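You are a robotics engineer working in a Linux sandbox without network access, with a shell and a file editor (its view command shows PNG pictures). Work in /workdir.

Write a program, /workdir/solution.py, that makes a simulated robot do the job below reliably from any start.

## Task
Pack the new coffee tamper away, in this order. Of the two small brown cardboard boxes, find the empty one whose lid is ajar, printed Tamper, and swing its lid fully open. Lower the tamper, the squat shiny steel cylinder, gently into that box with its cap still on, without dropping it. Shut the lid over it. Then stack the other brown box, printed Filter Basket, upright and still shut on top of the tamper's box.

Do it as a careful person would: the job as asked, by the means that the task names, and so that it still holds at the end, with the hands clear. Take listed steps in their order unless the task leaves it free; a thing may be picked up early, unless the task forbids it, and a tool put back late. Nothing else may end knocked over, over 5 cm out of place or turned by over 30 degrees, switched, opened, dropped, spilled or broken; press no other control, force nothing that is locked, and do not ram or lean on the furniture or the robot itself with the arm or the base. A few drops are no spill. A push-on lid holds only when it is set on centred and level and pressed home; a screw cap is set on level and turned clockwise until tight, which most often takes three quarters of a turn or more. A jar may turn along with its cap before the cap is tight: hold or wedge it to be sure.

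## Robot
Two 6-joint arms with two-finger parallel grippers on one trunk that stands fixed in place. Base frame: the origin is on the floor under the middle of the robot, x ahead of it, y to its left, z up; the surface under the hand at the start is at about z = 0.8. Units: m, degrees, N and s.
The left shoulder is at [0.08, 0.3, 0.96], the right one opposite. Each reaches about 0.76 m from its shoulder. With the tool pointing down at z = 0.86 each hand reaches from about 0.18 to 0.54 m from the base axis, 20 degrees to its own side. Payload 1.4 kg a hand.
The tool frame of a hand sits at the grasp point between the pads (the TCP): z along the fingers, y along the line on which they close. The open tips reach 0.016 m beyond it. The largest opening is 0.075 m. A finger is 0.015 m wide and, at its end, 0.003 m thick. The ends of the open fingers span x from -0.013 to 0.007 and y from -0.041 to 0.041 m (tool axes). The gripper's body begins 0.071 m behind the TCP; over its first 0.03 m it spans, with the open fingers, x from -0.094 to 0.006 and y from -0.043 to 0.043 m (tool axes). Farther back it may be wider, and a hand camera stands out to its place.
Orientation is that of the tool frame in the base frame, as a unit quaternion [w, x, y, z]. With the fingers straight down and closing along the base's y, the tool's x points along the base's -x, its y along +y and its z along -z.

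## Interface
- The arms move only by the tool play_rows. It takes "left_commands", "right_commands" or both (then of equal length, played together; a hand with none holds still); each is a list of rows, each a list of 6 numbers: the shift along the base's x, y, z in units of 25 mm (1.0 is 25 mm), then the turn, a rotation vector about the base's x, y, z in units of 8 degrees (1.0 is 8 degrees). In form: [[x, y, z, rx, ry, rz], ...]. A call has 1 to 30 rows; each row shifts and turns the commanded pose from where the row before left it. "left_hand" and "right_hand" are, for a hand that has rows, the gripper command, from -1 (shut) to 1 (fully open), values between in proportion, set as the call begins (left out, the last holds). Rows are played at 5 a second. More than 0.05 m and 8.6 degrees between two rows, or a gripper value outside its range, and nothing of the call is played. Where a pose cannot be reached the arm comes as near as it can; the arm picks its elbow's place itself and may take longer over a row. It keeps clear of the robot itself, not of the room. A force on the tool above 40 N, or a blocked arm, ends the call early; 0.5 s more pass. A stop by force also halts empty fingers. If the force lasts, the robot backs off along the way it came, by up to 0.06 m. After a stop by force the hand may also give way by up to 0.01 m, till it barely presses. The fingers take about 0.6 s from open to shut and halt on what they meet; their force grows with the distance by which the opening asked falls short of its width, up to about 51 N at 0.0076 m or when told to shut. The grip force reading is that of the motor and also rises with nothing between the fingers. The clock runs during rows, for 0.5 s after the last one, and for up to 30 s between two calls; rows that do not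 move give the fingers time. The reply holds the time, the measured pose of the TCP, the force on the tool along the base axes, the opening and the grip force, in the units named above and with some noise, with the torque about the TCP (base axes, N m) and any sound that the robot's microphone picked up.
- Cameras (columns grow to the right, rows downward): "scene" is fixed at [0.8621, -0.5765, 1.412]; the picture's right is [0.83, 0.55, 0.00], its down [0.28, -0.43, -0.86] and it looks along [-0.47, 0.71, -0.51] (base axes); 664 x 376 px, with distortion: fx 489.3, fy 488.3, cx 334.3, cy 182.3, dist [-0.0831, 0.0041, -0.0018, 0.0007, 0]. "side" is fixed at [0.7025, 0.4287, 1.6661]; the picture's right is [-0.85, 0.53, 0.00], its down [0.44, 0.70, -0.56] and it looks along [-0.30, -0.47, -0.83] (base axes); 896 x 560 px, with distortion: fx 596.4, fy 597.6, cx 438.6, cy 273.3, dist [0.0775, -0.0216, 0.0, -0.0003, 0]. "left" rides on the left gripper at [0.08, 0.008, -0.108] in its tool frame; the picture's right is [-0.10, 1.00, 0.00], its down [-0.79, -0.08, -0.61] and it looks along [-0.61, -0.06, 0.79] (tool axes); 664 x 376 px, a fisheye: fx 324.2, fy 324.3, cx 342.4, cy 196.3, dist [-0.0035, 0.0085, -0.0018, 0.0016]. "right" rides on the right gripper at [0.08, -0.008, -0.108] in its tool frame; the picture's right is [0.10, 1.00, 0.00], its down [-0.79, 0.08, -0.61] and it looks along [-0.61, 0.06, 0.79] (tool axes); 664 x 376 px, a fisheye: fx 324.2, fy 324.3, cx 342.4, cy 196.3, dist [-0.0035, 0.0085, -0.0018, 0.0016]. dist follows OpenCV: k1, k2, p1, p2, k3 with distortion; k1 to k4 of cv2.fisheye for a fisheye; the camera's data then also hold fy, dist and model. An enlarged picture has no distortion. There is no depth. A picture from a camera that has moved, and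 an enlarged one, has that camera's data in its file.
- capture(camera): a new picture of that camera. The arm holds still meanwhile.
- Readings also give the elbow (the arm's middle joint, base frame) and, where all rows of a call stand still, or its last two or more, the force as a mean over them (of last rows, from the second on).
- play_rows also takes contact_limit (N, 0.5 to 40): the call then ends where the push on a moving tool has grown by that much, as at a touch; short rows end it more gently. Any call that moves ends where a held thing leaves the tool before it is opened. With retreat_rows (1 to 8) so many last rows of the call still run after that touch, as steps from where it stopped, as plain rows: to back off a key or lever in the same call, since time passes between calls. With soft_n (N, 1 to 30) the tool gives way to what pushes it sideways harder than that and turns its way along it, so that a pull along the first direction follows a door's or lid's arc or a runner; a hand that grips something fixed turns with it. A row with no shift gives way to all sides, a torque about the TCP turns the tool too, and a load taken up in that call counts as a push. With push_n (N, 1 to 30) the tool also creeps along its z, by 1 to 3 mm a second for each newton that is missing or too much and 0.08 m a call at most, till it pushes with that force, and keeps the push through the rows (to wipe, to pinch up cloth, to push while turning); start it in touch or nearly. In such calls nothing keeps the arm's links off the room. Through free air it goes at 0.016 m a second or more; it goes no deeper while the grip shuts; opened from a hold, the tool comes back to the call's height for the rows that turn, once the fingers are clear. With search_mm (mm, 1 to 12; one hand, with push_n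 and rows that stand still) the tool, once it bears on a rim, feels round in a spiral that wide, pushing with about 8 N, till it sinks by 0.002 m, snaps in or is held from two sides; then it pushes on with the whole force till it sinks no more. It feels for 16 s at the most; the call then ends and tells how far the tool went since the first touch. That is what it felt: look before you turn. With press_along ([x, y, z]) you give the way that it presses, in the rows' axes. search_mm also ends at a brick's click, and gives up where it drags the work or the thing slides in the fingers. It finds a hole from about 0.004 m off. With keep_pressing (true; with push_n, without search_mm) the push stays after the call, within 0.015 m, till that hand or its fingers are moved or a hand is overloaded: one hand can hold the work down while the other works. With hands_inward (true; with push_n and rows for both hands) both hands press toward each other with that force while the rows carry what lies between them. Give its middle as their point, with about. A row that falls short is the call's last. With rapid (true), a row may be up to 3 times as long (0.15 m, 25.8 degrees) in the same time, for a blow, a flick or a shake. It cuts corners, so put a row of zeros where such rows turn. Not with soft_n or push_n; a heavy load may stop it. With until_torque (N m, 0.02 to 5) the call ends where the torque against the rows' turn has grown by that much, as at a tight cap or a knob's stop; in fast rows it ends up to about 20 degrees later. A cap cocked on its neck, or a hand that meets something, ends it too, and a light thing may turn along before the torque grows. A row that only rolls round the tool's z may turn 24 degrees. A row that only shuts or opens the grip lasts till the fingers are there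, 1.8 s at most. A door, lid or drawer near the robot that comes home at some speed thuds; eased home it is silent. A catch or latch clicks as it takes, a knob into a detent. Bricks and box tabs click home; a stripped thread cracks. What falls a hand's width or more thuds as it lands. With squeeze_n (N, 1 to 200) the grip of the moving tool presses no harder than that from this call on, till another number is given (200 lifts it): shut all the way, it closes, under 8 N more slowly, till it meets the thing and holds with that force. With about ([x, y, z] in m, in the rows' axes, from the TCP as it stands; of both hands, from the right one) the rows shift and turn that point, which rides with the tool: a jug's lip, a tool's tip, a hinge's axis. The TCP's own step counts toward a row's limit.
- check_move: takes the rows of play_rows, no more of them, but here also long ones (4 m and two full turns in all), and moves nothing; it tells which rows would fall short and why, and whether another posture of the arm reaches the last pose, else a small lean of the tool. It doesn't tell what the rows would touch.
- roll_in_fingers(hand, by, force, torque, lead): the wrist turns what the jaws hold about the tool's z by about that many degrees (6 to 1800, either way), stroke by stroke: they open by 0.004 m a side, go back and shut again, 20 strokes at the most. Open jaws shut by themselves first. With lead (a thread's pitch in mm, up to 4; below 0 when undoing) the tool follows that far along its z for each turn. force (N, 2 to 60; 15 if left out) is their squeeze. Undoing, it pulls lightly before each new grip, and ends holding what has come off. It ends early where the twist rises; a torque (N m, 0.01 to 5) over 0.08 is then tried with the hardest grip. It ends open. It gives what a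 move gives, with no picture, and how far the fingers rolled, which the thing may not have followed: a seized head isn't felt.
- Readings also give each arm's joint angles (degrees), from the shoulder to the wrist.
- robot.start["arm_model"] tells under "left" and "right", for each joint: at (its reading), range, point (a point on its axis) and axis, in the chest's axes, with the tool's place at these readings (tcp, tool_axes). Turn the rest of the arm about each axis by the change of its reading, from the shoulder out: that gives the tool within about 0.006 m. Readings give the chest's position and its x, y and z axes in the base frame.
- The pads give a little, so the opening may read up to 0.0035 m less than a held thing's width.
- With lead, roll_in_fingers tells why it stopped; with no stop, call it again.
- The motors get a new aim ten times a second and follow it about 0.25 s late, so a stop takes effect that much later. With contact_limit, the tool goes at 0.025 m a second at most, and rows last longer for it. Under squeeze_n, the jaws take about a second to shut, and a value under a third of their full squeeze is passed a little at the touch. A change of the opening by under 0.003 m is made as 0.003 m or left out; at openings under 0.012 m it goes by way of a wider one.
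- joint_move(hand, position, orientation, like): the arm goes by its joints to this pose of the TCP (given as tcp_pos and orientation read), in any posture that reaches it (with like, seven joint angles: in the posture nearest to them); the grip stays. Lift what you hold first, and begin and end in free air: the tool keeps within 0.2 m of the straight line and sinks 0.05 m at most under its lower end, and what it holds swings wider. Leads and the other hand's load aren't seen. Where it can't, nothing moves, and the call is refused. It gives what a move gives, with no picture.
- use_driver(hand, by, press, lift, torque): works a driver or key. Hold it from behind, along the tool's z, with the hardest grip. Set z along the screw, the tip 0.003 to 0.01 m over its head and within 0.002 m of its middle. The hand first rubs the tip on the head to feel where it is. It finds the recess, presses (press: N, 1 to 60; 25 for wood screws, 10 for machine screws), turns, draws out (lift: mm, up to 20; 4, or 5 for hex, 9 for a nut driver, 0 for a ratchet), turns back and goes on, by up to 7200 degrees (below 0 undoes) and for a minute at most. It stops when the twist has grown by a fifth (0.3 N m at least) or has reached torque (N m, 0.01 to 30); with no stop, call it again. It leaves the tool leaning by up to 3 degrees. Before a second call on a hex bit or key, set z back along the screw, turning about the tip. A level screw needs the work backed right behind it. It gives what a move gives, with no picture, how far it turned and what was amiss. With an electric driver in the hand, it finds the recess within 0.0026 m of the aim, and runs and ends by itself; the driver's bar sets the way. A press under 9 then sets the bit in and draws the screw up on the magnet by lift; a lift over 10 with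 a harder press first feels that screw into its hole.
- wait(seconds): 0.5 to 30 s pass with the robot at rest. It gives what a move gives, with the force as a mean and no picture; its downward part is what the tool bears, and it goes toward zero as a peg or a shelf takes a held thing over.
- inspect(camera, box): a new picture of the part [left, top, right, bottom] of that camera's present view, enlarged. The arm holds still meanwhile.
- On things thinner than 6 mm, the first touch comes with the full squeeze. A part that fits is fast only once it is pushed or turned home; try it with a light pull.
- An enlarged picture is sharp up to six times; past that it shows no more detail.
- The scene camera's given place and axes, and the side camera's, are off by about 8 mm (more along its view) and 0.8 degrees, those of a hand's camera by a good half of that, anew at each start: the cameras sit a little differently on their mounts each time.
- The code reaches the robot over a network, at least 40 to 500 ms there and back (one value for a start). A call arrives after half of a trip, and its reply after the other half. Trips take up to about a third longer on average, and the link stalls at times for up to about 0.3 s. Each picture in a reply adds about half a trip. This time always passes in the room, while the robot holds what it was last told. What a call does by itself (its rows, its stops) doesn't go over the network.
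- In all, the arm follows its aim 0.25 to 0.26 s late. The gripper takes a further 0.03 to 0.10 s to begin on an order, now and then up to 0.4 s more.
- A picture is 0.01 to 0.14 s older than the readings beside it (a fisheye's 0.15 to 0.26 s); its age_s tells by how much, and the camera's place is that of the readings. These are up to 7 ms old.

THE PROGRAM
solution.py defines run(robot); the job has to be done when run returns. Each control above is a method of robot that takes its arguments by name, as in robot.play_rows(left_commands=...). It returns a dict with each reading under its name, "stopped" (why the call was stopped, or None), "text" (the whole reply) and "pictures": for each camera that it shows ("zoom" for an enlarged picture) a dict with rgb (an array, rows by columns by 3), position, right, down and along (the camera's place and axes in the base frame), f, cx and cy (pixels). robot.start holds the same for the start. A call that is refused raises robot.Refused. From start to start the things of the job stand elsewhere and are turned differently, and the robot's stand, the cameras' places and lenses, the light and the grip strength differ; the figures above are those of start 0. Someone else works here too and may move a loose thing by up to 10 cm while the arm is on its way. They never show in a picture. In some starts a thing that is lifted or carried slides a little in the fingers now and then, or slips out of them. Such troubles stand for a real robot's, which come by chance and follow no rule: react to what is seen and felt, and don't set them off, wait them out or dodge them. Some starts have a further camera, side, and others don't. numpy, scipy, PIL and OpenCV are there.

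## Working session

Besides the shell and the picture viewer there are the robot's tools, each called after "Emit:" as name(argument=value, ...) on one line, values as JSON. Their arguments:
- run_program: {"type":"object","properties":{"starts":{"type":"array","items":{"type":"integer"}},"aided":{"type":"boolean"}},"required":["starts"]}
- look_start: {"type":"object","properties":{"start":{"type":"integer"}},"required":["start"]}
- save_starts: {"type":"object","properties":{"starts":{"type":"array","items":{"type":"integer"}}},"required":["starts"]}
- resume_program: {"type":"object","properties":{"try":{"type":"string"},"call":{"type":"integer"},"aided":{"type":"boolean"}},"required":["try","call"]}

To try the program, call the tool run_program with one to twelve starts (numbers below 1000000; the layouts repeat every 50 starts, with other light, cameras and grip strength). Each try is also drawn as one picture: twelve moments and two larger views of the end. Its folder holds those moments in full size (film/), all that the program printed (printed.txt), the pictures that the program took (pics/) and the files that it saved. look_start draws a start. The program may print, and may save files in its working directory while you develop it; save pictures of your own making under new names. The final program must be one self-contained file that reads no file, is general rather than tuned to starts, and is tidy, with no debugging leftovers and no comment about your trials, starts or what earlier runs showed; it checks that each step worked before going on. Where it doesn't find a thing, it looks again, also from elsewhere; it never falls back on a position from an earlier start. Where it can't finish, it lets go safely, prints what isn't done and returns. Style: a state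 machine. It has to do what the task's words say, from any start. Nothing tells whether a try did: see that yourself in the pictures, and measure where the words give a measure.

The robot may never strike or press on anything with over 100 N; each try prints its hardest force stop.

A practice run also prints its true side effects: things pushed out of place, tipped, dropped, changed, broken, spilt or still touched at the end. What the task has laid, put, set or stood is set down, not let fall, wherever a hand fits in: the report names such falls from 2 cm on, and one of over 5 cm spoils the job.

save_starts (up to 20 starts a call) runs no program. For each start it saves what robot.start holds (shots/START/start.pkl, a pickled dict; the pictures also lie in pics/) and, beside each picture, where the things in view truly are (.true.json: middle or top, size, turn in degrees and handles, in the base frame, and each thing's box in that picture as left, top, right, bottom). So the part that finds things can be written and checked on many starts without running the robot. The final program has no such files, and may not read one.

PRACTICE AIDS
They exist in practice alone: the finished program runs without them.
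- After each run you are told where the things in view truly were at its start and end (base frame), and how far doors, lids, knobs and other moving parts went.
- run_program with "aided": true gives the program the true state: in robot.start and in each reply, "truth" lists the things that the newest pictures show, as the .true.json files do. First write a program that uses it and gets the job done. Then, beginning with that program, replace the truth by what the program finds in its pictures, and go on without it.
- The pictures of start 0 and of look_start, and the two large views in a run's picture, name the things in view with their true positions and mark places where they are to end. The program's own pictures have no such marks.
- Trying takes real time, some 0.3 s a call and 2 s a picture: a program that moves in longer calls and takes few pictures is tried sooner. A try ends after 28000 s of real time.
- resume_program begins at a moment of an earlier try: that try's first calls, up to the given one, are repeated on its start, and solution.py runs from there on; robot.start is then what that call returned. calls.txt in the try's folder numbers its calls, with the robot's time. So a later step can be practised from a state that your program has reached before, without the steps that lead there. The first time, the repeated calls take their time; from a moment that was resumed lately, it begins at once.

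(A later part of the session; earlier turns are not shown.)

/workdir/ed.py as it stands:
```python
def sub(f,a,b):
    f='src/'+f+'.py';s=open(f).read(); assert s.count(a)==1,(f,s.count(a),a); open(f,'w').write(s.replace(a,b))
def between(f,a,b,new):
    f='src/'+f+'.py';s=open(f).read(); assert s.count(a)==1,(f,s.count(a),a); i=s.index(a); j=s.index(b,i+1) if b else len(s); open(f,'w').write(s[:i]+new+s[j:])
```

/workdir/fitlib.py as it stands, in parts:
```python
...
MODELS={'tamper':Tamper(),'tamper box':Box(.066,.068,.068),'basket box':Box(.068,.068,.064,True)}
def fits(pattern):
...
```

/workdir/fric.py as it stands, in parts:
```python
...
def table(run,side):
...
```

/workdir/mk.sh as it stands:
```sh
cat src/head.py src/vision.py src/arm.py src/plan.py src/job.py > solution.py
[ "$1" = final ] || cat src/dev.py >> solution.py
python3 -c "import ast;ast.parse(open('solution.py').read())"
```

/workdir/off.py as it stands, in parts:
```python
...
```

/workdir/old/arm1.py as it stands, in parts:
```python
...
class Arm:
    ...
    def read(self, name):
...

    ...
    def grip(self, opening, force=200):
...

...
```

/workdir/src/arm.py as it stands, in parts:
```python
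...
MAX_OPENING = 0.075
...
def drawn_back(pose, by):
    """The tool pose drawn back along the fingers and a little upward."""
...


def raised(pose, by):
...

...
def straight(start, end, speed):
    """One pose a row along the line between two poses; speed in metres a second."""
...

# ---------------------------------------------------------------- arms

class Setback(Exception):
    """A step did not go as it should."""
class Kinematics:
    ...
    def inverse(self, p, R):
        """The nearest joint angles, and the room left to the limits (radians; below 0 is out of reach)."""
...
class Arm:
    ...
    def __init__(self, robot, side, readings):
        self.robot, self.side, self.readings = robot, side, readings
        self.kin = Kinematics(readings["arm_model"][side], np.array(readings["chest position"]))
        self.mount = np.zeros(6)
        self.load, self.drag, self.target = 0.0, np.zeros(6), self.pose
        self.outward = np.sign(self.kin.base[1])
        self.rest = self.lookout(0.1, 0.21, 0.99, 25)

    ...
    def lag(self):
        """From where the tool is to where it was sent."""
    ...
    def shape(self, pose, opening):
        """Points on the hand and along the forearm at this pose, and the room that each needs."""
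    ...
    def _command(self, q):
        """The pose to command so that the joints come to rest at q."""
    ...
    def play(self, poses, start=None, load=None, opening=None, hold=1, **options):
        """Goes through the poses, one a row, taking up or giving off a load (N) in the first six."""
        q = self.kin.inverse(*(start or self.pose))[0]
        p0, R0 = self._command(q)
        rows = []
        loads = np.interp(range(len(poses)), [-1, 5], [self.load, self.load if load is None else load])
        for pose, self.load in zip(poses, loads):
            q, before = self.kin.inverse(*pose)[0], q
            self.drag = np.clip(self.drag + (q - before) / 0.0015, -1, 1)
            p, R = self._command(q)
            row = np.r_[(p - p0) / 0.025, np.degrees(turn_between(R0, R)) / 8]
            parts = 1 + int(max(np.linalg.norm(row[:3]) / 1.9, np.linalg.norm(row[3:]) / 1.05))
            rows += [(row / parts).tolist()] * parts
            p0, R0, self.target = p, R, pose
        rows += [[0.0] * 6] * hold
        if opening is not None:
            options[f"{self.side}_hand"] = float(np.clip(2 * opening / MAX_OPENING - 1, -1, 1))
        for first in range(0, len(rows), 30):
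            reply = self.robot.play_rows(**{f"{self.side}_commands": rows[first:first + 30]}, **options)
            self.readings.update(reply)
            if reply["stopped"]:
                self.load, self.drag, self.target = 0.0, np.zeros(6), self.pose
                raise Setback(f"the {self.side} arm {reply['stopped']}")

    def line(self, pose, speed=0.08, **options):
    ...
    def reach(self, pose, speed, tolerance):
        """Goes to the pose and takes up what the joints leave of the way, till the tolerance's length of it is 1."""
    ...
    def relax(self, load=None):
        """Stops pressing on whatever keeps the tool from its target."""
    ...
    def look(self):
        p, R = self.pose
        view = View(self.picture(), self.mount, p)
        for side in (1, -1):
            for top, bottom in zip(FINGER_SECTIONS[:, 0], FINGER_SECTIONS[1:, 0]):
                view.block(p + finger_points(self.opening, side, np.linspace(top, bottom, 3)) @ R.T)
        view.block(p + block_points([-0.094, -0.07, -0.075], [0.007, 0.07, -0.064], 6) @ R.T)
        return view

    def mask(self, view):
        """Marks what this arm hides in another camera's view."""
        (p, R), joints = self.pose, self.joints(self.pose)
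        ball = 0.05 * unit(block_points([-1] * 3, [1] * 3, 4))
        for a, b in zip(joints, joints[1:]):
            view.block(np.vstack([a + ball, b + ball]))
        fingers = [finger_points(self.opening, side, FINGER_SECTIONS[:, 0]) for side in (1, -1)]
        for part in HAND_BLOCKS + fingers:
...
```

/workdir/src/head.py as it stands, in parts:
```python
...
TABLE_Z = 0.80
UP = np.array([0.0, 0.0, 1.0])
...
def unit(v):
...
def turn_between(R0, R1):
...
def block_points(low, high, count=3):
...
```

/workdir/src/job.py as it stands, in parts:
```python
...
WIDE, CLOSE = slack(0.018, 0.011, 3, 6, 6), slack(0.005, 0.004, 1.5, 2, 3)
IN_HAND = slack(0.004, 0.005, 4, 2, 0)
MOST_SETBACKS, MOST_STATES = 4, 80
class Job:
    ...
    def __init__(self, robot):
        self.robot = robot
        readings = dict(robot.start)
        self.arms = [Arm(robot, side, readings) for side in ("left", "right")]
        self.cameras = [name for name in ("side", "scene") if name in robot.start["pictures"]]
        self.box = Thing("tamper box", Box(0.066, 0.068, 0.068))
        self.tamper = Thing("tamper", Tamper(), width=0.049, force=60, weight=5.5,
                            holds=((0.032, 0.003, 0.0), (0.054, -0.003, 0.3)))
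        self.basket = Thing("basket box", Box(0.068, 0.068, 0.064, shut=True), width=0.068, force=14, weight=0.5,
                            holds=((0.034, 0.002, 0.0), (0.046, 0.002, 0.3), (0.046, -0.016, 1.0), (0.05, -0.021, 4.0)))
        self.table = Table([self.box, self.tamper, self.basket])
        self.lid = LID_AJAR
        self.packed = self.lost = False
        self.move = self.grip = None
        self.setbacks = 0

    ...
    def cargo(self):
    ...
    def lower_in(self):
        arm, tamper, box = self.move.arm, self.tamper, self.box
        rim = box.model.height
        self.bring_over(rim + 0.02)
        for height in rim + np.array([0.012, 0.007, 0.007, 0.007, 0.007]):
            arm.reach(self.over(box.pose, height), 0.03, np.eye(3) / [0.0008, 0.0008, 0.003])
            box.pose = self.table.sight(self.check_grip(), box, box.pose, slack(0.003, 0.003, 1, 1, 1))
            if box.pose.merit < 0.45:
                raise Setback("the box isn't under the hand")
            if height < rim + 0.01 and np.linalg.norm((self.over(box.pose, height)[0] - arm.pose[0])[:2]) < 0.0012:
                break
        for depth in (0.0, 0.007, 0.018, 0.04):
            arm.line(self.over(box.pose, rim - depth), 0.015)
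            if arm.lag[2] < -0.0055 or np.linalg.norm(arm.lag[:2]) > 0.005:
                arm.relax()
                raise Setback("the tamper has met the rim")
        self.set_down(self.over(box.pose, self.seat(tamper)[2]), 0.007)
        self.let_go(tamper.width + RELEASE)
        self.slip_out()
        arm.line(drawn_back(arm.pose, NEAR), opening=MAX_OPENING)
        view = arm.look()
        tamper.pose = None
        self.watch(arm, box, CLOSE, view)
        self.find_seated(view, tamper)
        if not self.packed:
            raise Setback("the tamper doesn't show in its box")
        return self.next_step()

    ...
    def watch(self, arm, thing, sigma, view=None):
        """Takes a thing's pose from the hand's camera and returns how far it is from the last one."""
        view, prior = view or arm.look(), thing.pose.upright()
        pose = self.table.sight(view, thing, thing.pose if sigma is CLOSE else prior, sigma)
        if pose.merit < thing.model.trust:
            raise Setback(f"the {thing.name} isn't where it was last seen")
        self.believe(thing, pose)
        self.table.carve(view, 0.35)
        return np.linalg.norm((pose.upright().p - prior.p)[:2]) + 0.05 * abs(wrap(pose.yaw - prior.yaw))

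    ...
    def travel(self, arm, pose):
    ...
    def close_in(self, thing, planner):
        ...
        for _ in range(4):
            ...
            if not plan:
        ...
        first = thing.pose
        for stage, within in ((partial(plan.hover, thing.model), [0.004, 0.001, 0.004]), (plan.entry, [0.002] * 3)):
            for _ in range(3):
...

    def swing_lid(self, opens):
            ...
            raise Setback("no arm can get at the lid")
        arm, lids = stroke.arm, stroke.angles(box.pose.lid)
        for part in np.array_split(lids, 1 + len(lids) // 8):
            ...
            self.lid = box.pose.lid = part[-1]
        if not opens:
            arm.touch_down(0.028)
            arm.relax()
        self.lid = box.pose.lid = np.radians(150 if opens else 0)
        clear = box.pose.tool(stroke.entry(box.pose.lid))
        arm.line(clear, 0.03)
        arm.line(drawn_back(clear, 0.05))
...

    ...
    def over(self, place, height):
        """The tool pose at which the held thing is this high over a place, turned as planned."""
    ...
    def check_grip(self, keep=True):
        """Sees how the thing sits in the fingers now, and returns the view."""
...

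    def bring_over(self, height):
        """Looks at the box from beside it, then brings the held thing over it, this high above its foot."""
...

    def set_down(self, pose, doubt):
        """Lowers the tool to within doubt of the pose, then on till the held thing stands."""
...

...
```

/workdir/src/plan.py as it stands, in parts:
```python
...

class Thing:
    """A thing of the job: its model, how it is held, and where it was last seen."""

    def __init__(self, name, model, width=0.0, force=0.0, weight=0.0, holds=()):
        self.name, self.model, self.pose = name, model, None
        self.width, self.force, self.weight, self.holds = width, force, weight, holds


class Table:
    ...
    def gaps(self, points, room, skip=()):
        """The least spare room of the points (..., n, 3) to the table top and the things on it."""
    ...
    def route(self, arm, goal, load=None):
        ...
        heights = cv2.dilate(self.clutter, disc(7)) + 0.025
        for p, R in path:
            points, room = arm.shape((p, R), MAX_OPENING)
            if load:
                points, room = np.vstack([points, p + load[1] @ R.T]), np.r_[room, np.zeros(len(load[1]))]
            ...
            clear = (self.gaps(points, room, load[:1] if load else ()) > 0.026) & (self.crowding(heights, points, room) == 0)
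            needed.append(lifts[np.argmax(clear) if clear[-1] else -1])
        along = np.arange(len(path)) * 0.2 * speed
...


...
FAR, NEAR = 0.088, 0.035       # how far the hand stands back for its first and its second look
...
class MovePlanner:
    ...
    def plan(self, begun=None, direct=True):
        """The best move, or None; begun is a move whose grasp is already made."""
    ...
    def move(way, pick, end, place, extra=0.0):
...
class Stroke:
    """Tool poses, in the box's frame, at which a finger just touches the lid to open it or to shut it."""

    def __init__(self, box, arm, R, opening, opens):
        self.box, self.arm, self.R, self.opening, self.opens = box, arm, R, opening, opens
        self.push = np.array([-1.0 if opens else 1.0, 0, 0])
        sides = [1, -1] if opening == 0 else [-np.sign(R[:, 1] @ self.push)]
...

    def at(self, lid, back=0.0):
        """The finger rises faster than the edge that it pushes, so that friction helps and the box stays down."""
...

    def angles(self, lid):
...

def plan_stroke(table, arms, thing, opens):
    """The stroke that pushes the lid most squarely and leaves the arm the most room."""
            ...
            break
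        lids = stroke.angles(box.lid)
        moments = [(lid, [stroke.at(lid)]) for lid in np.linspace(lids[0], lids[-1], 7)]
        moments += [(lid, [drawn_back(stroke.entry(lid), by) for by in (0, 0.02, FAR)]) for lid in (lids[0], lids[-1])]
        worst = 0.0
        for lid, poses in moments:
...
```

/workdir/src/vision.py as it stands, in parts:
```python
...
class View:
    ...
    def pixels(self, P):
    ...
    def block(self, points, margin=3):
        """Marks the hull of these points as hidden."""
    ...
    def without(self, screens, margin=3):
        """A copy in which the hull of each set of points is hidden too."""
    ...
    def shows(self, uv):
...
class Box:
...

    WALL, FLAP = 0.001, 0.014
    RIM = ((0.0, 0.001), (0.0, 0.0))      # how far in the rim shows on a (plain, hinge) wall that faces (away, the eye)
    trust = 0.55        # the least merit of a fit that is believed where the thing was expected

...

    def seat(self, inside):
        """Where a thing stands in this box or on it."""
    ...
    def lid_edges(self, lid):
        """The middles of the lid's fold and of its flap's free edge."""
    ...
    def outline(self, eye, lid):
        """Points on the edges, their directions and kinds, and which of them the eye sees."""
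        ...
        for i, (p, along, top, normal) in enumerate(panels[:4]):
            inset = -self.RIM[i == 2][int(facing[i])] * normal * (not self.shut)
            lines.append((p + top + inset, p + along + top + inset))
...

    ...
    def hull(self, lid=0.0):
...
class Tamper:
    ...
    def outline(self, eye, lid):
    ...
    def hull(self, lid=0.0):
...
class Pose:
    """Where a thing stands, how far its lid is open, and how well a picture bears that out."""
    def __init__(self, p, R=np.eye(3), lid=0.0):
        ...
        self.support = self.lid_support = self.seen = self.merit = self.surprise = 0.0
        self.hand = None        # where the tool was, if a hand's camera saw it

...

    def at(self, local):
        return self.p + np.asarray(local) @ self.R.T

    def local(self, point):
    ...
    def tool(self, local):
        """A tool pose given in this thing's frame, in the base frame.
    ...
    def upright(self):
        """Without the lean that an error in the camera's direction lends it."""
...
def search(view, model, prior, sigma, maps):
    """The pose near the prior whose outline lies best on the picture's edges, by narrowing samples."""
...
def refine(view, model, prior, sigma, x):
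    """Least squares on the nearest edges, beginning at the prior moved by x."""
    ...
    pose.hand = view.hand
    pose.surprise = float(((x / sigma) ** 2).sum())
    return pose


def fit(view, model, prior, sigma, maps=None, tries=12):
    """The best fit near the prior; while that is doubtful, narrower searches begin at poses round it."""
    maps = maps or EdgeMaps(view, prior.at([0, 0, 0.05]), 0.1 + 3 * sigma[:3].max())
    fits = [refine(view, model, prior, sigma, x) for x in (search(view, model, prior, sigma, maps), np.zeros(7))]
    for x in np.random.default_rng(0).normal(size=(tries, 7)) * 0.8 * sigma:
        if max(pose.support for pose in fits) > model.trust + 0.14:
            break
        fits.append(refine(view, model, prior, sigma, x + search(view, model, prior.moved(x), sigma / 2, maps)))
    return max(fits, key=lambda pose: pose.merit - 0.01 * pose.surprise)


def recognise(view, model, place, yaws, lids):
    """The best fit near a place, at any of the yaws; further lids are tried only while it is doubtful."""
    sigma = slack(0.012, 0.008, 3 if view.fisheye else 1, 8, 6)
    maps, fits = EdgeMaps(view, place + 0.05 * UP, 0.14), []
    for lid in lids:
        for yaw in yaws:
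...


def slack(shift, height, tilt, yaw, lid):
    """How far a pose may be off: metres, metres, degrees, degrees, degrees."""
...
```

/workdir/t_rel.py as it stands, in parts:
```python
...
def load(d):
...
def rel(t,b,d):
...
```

```bash
cd /workdir; cat > p1.py <<'E'
from ed import *
# --- retiming
sub('arm','''# ---------------------------------------------------------------- arms
''','''def paced(path):
    """Joint angles, one set a row, along a path: slower where a joint would start, turn or stop too briskly."""
    steps = abs(np.diff(path, axis=0)).max(1)
    from_end = np.minimum(np.cumsum(steps), np.cumsum(steps[::-1])[::-1]) - steps / 2
    times = np.r_[0, np.cumsum(np.maximum(steps / np.minimum(0.025 + 0.35 * from_end, 0.11), 1))]
    rows = np.linspace(0, times[-1], 1 + math.ceil(times[-1] - 0.2))[1:]
    return np.array([np.interp(rows, times, joint) for joint in path.T]).T


# ---------------------------------------------------------------- arms
''')
between('arm','''        q = self.kin.inverse(*(start or self.pose))[0]
''','''        rows += [[0.0] * 6] * hold''','''        path = np.array([self.kin.inverse(*pose)[0] for pose in [start or self.pose, *poses]])
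        (p0, R0), before, rows = self._command(path[0]), path[0], []
        loads = [self.load, self.load if load is None else load]
        for count, q in enumerate(paced(path)):
            self.load = np.interp(count, [-1, 5], loads)
            self.drag = np.clip(self.drag + (q - before) / 0.0015, -1, 1)
            p, R = self._command(q)
            row = np.r_[(p - p0) / 0.025, np.degrees(turn_between(R0, R)) / 8]
            parts = 1 + int(max(np.linalg.norm(row[:3]) / 1.9, np.linalg.norm(row[3:]) / 1.05))
            rows += [(row / parts).tolist()] * parts
            p0, R0, before, self.target = p, R, q, poses[-1]
''')
sub('arm','''        view.block(p + block_points([-0.094, -0.07, -0.075], [0.007, 0.07, -0.064], 6) @ R.T)
        return view
''','''        view.block(p + block_points([-0.094, -0.07, -0.075], [0.007, 0.07, -0.064], 6) @ R.T)
        self.last_look = view, Pose(p, R)
        return view

    def would_show(self, thing, tool, held):
        """The share of a thing's outline that the camera would show at a tool pose, past the held points."""
        (view, then), tool, pose = self.last_look, Pose(*tool), thing.pose.upright()
        P, _, _, visible = thing.model.outline(pose.local(tool.at(then.local(view.p))), pose.lid)
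        return view.without([then.at(held)]).shows(view.pixels(then.at(tool.local(pose.at(P[visible]))))).mean()
''')
sub('arm','''        self.mount = np.zeros(6)
''','''        self.mount, self.last_look = np.zeros(6), None
''')
# --- cruise
sub('plan','''        for p, R in path:
            points, room = arm.shape((p, R), MAX_OPENING)
''','''        cruise = load[0].cruise if load else CRUISE
        for p, R in path:
            away = min(np.linalg.norm((p - end[0])[:2]) for end in (path[0], goal))
            points, room = arm.shape((p, R), MAX_OPENING)
''')
sub('plan','''            needed.append(''','''            clear &= points[..., 2].min(-1) > TABLE_Z + min(cruise, 2.5 * (away - 0.02))
            needed.append(''')
sub('plan','''class Thing:
    """A thing of the job: its model, how it is held, and where it was last seen."""

    def __init__(self, name, model, width=0.0, force=0.0, weight=0.0, holds=()):
        self.name, self.model, self.pose = name, model, None
''','''CRUISE = 0.125      # how high above the table a hand travels: clear also of what the cameras can't make out


class Thing:
    """A thing of the job: its model, how it is held and carried, and where it was last seen."""

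    def __init__(self, name, model, width=0.0, force=0.0, weight=0.0, holds=(), cruise=CRUISE):
        self.name, self.model, self.cruise, self.pose = name, model, cruise, None
''')
sub('job','''holds=((0.032, 0.003, 0.0), (0.054, -0.003, 0.3)))''','''holds=((0.032, 0.003, 0.0), (0.054, -0.003, 0.3)), cruise=0.03)''')
# --- stroke
between('plan','''    def at(self, lid, back=0.0):''','''def plan_stroke(''','''    def at(self, lid, depth, back=0.0):
        """The finger touches the lid at this angle, its corner so far below the lid's edge."""
        fold, edge = self.box.lid_edges(lid)
        if self.opens:
            z = max(edge[2] - depth - self.corner, self.box.height + 0.008 - self.heights[0])
        else:
            z = fold[2] - depth - np.interp(np.degrees(lid), [30, 80], [self.heights[0], self.corner])
        section = np.vstack([np.linspace(self.box.hinge, fold, 128), np.linspace(fold, edge, 20)])
        front = np.interp(section[:, 2] - z, self.heights, self.front, left=-1.0)
        return self.push * (min((section @ self.push - front).min(), 0.2) - back) + [0, -self.middle, z], self.R

    def course(self, lid):
        """Lid angles and depths along the stroke. A finger that opens rises faster than the edge that it pushes,
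        so that friction helps and the box stays down; under a low lid it takes a second, lower hold for that."""
        begin = np.degrees(lid) + (-6 if self.opens else 0)
        marks = self.OPENING if self.opens else self.SHUTTING
        first = [(begin, np.interp(begin, *zip(*sorted(marks))))]
        if self.opens and begin < 55:
            first = [(begin, 23), (begin + 26, 6), (begin + 16, 28)]
        ahead = [mark for mark in marks[:-1] if (mark[0] - first[-1][0]) * self.push[0] < -12]
        corners = np.array(first + ahead + [marks[-1]])
        steps = [np.linspace(a, b, 1 + int(abs(b[0] - a[0]) / 3.5), endpoint=False) for a, b in zip(corners, corners[1:])]
        return np.vstack(steps + [corners[-1]]) * [np.pi / 180, 0.001]

    def entry(self, lid):
        pose = self.at(*self.course(max(lid, 0.1))[0], 0.006 * min(lid, 1.0))
        return pose if self.opens else raised(pose, 0.006 * max(math.cos(lid), 0))

    def exit(self):
        pose = self.at(*self.course(np.pi / 2)[-1], 0.008 if self.opens else 0.0)
        return pose if self.opens else raised(pose, 0.007)

    def hover(self, model, lid):
        return drawn_back(self.entry(lid), NEAR)


''')
sub('plan','''to open it or to shut it."""
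''','''to open it or to shut it."""

    OPENING = [(55, 28), (105, 7), (115, 7), (156, 12)]       # the lid's angle in degrees, the finger's depth in mm
    SHUTTING = [(150, 20), (90, 12), (40, 8), (6, 1)]
''')
between('plan','''        lids = stroke.angles(box.lid)
''','''        worst = 0.0''','''        course = stroke.course(box.lid)
        moments = [(lid, [stroke.at(lid, depth)]) for lid, depth in course[::1 + len(course) // 8]]
        moments += [(lid, [drawn_back(pose, by) for by in (0, 0.02, FAR)])
                    for lid, pose in ((box.lid, stroke.entry(box.lid)), (course[-1, 0], stroke.exit()))]
''')
between('job','''        arm, lids = stroke.arm, stroke.angles(box.pose.lid)''','''        if not opens:
''','''        arm, course = stroke.arm, stroke.course(box.pose.lid)
        for part in np.array_split(course, 1 + len(course) // 8):
            corners = [arm.pose] + [box.pose.tool(stroke.at(*mark)) for mark in part]
            arm.play([pose for a, b in zip(corners, corners[1:]) for pose in straight(a, b, 0.025)], hold=0)
            self.lid = box.pose.lid = part[-1, 0]
''')
sub('job','box.pose.tool(stroke.entry(box.pose.lid))\n','box.pose.tool(stroke.exit())\n')
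# --- vantage
between('job','''    def bring_over(self, height):''','''    def set_down(''','''    def vantage(self, height):
        """A tool pose beside the box and near it, from which the box shows well past the held thing."""
        arm, held = self.move.arm, self.grip.at(self.cargo.model.hull())
        p, R = self.over(self.box.pose.upright(), height)
        across = unit(R[:, 1] * [1, 1, 0])

        def cost(shift):
            points = np.vstack([arm.shape((p + shift, R), MAX_OPENING)[0], p + shift + held @ R.T])
            return (max(0.65 - arm.would_show(self.box, (p + shift, R), held), 0) + 3 * np.linalg.norm(shift)
                    + 0.5 * np.linalg.norm(p + shift - arm.pose[0]) + 0.02 / max(arm.kin.inverse(p + shift, R)[1], 0.01)
                    + 50 * max(0.02 - self.table.gaps(points, 0.0, [self.cargo]), 0))

        shifts = [side * across + back * np.cross(across, UP) for side in (-0.11, -0.08, 0.08, 0.11) for back in (0, -0.02, -0.045)]
        return p + min(shifts, key=cost), R

    def bring_over(self, height):
        """Looks at the box from beside it, then brings the held thing over it, this high above its foot."""
        arm, box = self.move.arm, self.box
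        for _ in range(3):
            self.travel(arm, self.vantage(height + 0.005))
            moved = self.watch(arm, box, WIDE, self.check_grip())
            if moved > 0.05 or arm.kin.inverse(*self.over(box.pose, height))[1] < 0:
                raise Setback("the box has moved")
            if moved < 0.02 and abs(self.over(box.pose, height)[0][2] - arm.pose[0][2]) < 0.016:
                break
        arm.line(self.over(box.pose, height), 0.06)

''')
E
python3 p1.py; sh mk.sh; cat t_rel.py; cat t_st.py
```

```text
from fitlib import *
import pickle,os
if not os.path.exists('v/rel.pkl'):
    D=[];tp=None
    for pat in ('runs/018*','runs/019*','runs/020*','runs/021*'):
      for r,i,f,c,v,p in fits(pat):
        T=f['truth']
        if f['name']=='tamper':tp=(r,f['n'],p)
        elif f['name']=='tamper box' and tp and tp[:2]==(r,f['n']) and v.fisheye and 'tamper cap' in T and T['tamper box']['tilt']==0 and T['tamper box lid']['now']>149:
            d=np.array(T['tamper cap']['centre'])-T['tamper box']['centre']
            if abs(d[:2]).max()<0.02 and d[2]>0.04:
                D.append((r,i,v.rgb,{k:x for k,x in v.__dict__.items() if k in('p','R','f','c','k','h','w','fisheye','hand')},np.packbits(v.blocked),tp[2].__dict__,p.__dict__,d))
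    pickle.dump(D,open('v/rel.pkl','wb'))
D=pickle.load(open('v/rel.pkl','rb'))
def load(d):
    v=View.__new__(View);v.__dict__.update(d[3],rgb=d[2],hand=None);v.blocked=np.unpackbits(d[4])[:v.h*v.w].reshape(v.h,v.w)
    return v,Pose(d[5]['p'],d[5]['R']),Pose(d[6]['p'],d[6]['R'],d[6]['lid'])
def rel(t,b,d):
    e=b.upright().R@(b.local(t.at([0,0,.013]))-[0,0,.034])-d
    return (e@b.upright().R)*1000
if __name__=='__main__':
    V=[load(d) for d in D];print(len(V))
    V=[(v.without([t.at(MODELS['tamper'].hull())]),t,b) for v,t,b in V]
    for v,t,b in V:v.features
    m=MODELS['tamper box']
    for rim in eval(sys.argv[1]):
        Box.RIM=np.array(rim).reshape(2,2).tolist();Box.RIM=(np.array(Box.RIM)/1000).tolist();E=[];S=[]
        for (v,t,b),d in zip(V,D):
            q=b
            for _ in range(2):q=refine(v,m,q,slack(.003,.003,1,1,1),np.zeros(7))
            E.append(rel(t,q,d[7]));S.append(q.support)
        E=np.array(E);print(rim,'sup %.3f'%np.mean(S),'mean',E.mean(0).round(1),'sd',E.std(0).round(2),'max',abs(E).max(0).round(1))
exec(open('off.py').read())
def ds(k):
    if not k:return 'NONE'
    return '%s t%2.0f o%3.0f %s'%(k.arm.side[0],np.degrees(np.arccos(-k.R[2,2])),np.degrees(k.overhang),'O' if k.opening else 'S')
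res=[]
for s in range(int(sys.argv[1]),int(sys.argv[2])):
    st,arms,tb,box,tm,bb,vs=setup(s);t0=time.time();out=[]
    out.append(ds(plan_stroke(tb,arms,box,True)));box.pose.lid=np.radians(150);tm.pose=None
    out.append(ds(plan_stroke(tb,arms,box,False)))
    res.append('%2d %s %.0fs'%(s,' | '.join(out),time.time()-t0))
for i in range(0,len(res),3):print('   '.join(res[i:i+3]))
```

```bash
cd /workdir; cat > p2.py <<'E'
from ed import *
between('vision','''    fits = [refine(view, model, prior, sigma, x) for x in (search(''','''def recognise(''','''    fits = [refine(view, model, prior, sigma, x) for x in (search(view, model, prior, sigma, maps), np.zeros(7))]
    for x in np.random.default_rng(0).normal(size=(tries, 7)) * 0.8 * sigma:
        if max(pose.support for pose in fits) > model.trust + 0.14:
            break
        fits.append(refine(view, model, prior, sigma, x + search(view, model, prior.moved(x), sigma / 2, maps)))
    best = max(fits, key=Pose.worth)
    if view.fisheye:
        ray = np.r_[unit(best.at([0, 0, 0.06]) - view.p), np.zeros(4)]
        fits += [refine(view, model, prior, sigma, best.offset + depth * ray) for depth in (-0.01, -0.005, 0.005, 0.01)]
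    return max(fits, key=Pose.worth)


''')
sub('vision','''while that is doubtful, narrower searches begin at poses round it."""''','''while that is doubtful, narrower searches begin at poses round it.
    From close by, an edge may be taken for its neighbour, so other distances are tried as well."""''')
sub('vision','''    pose.surprise = float(((x / sigma) ** 2).sum())
''','''    pose.offset, pose.surprise = x, float(((x / sigma) ** 2).sum())
''')
sub('vision','''        self.hand = None        # where''','''        self.offset = np.zeros(7)
        self.hand = None        # where''')
sub('vision','''    def at(self, local):
        return self.p +''','''    def worth(self):
        return self.merit - 0.01 * self.surprise

    def at(self, local):
        return self.p +''')
E
cp src/vision.py v/vision_old.py; python3 p2.py; cat > t_rel3.py <<'E'
from t_rel import *
import time
new=fit
s=open('v/vision_old.py').read();i=s.index('def fit(');exec(s[i:s.index('def recognise(')].replace('def fit(','def old('),__import__('fitlib').__dict__)
from fitlib import old
V=[load(d) for d in D];print(len(V))
V=[(v.without([t.at(MODELS['tamper'].hull())]),t,b) for v,t,b in V]
m=MODELS['tamper box']
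for name,f,sg in (('old3',old,slack(.003,.003,1,1,1)),('old6',old,slack(.006,.007,1.5,2,2)),('new3',new,slack(.003,.003,1,1,1)),('new6',new,slack(.006,.007,1.5,2,2)),('new8',new,slack(.008,.009,2,3,3))):
    rng=np.random.default_rng(1);E=[];t0=time.time()
    for (v,t,b),d in zip(V,D):
        e=rel(t,b,d[7])/1000
        true=Pose(b.p+b.upright().R@e,b.R,b.lid)
        for k in range(2):
            q=f(v,m,true.moved(rng.normal(size=7)*slack(.004,.005,1,1.5,1.5)),sg)
            E.append(rel(t,q,d[7]))
    E=np.array(E);print(name,'mean',E.mean(0).round(1),'sd',E.std(0).round(2),'max',abs(E).max(0).round(1),'n>2.5',(abs(E[:,:2]).max(1)>2.5).sum(),len(E),'%.0fs'%(time.time()-t0))
E
python3 t_rel3.py
```

```text
84
old3 mean [-0.2 -0.3  0.9] sd [1.6  1.05 2.22] max [6.2 4.6 9.1] n>2.5 15 168 39s
old6 mean [ 0.1 -0.1  0.6] sd [0.93 0.84 1.25] max [3.4 3.4 6.2] n>2.5 2 168 28s
new3 mean [-0.1 -0.3  0.6] sd [1.35 0.93 1.94] max [6.2 4.6 9.1] n>2.5 9 168 45s
new6 mean [ 0.1 -0.2  0.5] sd [0.9  0.82 1.25] max [3.6 3.4 6.9] n>2.5 2 168 30s
new8 mean [ 0.  -0.2  0.6] sd [1.13 0.83 1.57] max [4.9 3.5 7.7] n>2.5 6 168 30s
```

```bash
cd /workdir; cp v/vision_old.py src/vision.py; cat > p3.py <<'E'
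from ed import *
sub('vision','''    RIM = ((0.0, 0.001), (0.0, 0.0))      # how far in the rim shows on a (plain, hinge) wall that faces (away, the eye)
''','')
sub('vision','''-self.RIM[i == 2][int(facing[i])] * normal * (not self.shut)''','''-self.WALL * normal * (facing[i] and i != 2 and not self.shut)''')
between('job','''        self.bring_over(rim + 0.02)
''','''        self.set_down(self.over(box.pose, self.seat(tamper)[2]), 0.007)''','''        self.bring_over(rim + 0.02)
        if not any(self.enter_box() for _ in range(3)):
            raise Setback("the tamper keeps meeting the rim")
''')
sub('job','''    def set_down(self, pose, doubt):''','''    def enter_box(self):
        """Centres the tamper over the box and lowers it most of the way; if it meets the rim, lifts it again."""
        arm, box, rim = self.move.arm, self.box, self.box.model.height

        def aim(height):
            return self.over(Pose(box.pose.at(HINGE_BIAS), box.pose.R).seen_from(box.pose.hand), height)

        for height in rim + np.array([0.013, 0.007, 0.007, 0.007, 0.007]):
            arm.reach(aim(height), 0.03, np.eye(3) / [0.0008, 0.0008, 0.003])
            self.watch(arm, box, OVERHEAD, self.check_grip())
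            if height < rim + 0.01 and np.linalg.norm((aim(height)[0] - arm.pose[0])[:2]) < 0.0012:
                break
        for depth in (0.0, 0.006, 0.013, 0.022, 0.04):
            arm.line(aim(rim - depth), 0.015)
            if arm.lag[2] < -0.0075 or np.linalg.norm(arm.lag[:2]) > 0.005:
                arm.relax()
                arm.line(aim(rim + 0.018), 0.03)
                return False
        return True

    def set_down(self, pose, doubt):''')
sub('job','''        def aim(height):
            return self.over(Pose(box.pose.at(HINGE_BIAS), box.pose.R).seen_from(box.pose.hand), height)
''','''        def aim(height):
            p, R = self.over(box.pose, height)
            return p - 0.0007 * box.pose.R[:, 0], R     # toward the hinge, where the lid leads it in
''')
sub('job','''IN_HAND = slack(0.004, 0.005, 4, 2, 0)''','''OVERHEAD, IN_HAND = slack(0.006, 0.007, 1.5, 2, 2), slack(0.004, 0.005, 4, 2, 0)''')
sub('job','''thing.pose if sigma is CLOSE else prior, sigma)''','''prior if sigma is WIDE else thing.pose, sigma)''')
sub('job','''((partial(plan.hover, thing.model), [0.004, 0.001, 0.004]), (plan.entry, [0.002] * 3))''','''((partial(plan.hover, thing.model), [0.004, 0.001, 0.004]), (plan.entry, thing.leeway))''')
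sub('plan','''holds=(), cruise=CRUISE):
        self.name, self.model, self.cruise, self.pose = name, model, cruise, None''','''holds=(), leeway=0.004, cruise=CRUISE):
        self.name, self.model, self.leeway, self.cruise, self.pose = name, model, leeway, cruise, None''')
sub('job',''', cruise=0.03)''',''', leeway=0.002, cruise=0.03)''')
E
python3 p3.py; sh mk.sh; grep -n "self.watch(" src/job.py; timeout 550 python3 t_st.py 0 50
```

```text
146:        self.watch(move.arm, thing, CLOSE)
161:        self.watch(arm, thing, slack(0.015, 0.005, 2, 12, 0))
172:        self.watch(arm, self.cargo, WIDE)
187:        self.watch(arm, box, CLOSE, view)
202:        self.watch(arm, self.basket, CLOSE)
371:        self.watch(arm, thing, WIDE)
389:            if self.watch(arm, thing, WIDE) < 0.012:
398:                if self.watch(arm, thing, CLOSE) > 0.015:
421:        self.watch(arm, box, slack(0.008, 0.004, 3, 5, 12))
485:            moved = self.watch(arm, box, WIDE, self.check_grip())
502:            self.watch(arm, box, OVERHEAD, self.check_grip())
 0 l t30 o -6 O | l t30 o -8 O 1s    1 r t38 o-12 S | r t52 o  1 O 1s    2 l t54 o -3 O | l t38 o-11 S 1s
 3 l t46 o -6 O | r t22 o-21 O 1s    4 r t22 o-18 O | r t22 o -6 O 1s    5 r t33 o-13 O | r t22 o-11 O 1s
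 6 l t30 o-10 S | r t14 o -7 O 1s    7 r t30 o -7 O | r t22 o -5 O 1s    8 l t62 o-10 O | r t22 o -6 S 1s
 9 r t22 o -9 O | r t22 o -2 O 1s   10 r t30 o-10 O | r t22 o -4 O 1s   11 r t34 o -5 S | r t22 o -6 S 0s
12 r t22 o-13 O | r t22 o -8 O 1s   13 r t34 o -8 S | r t22 o-21 O 0s   14 r t22 o-11 O | r t14 o -7 O 1s
15 l t34 o-16 O | r t14 o-14 O 1s   16 l t57 o-18 O | r t30 o -8 S 0s   17 l t62 o-13 O | r t22 o-15 O 1s
18 l t62 o-10 O | r t22 o-15 O 1s   19 r t45 o -6 O | r t30 o-13 S 0s   20 l t38 o-10 S | r t22 o-12 O 1s
21 r t38 o-10 S | r t22 o 22 O 1s   22 r t30 o-13 S | r t46 o-37 S 1s   23 r t22 o-22 O | l t38 o-11 O 1s
24 r t22 o-19 O | l t38 o -6 O 1s   25 r t22 o-11 O | l t38 o-11 S 1s   26 r t38 o-10 O | r t31 o-24 O 0s
27 r t30 o-11 O | r t22 o -7 O 1s   28 r t30 o-13 S | r t38 o-34 S 1s   29 r t22 o-21 O | l t45 o -4 O 1s
30 r t30 o-12 O | r t30 o -9 O 1s   31 r t18 o-11 O | r t22 o -4 O 1s   32 l t46 o -8 S | r t14 o -9 O 1s
33 r t38 o -7 O | r t30 o-18 O 1s   34 r t22 o-22 O | r t34 o -6 S 1s   35 r t35 o-19 O | l t22 o-19 O 1s
36 l t39 o-11 O | r t22 o-20 O 1s   37 r t39 o-12 O | r t38 o -2 O 0s   38 r t18 o-11 O | r t22 o -4 O 1s
39 l t46 o-11 S | r t22 o-11 O 1s   40 r t44 o -9 S | r t22 o-19 O 1s   41 r t28 o-17 O | r t22 o -8 O 0s
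42 r t22 o-12 O | r t14 o -7 O 1s   43 r t30 o-13 O | r t30 o -2 O 0s   44 l t32 o-11 O | r t14 o-14 O 1s
45 r t22 o -8 O | r t22 o -3 O 1s   46 r t22 o-12 O | r t30 o -5 O 1s   47 r t22 o-22 O | r t54 o-32 S 1s
48 l t43 o-19 O | r t22 o-18 O 1s   49 r t39 o -9 O | l t30 o-12 S 0s
```

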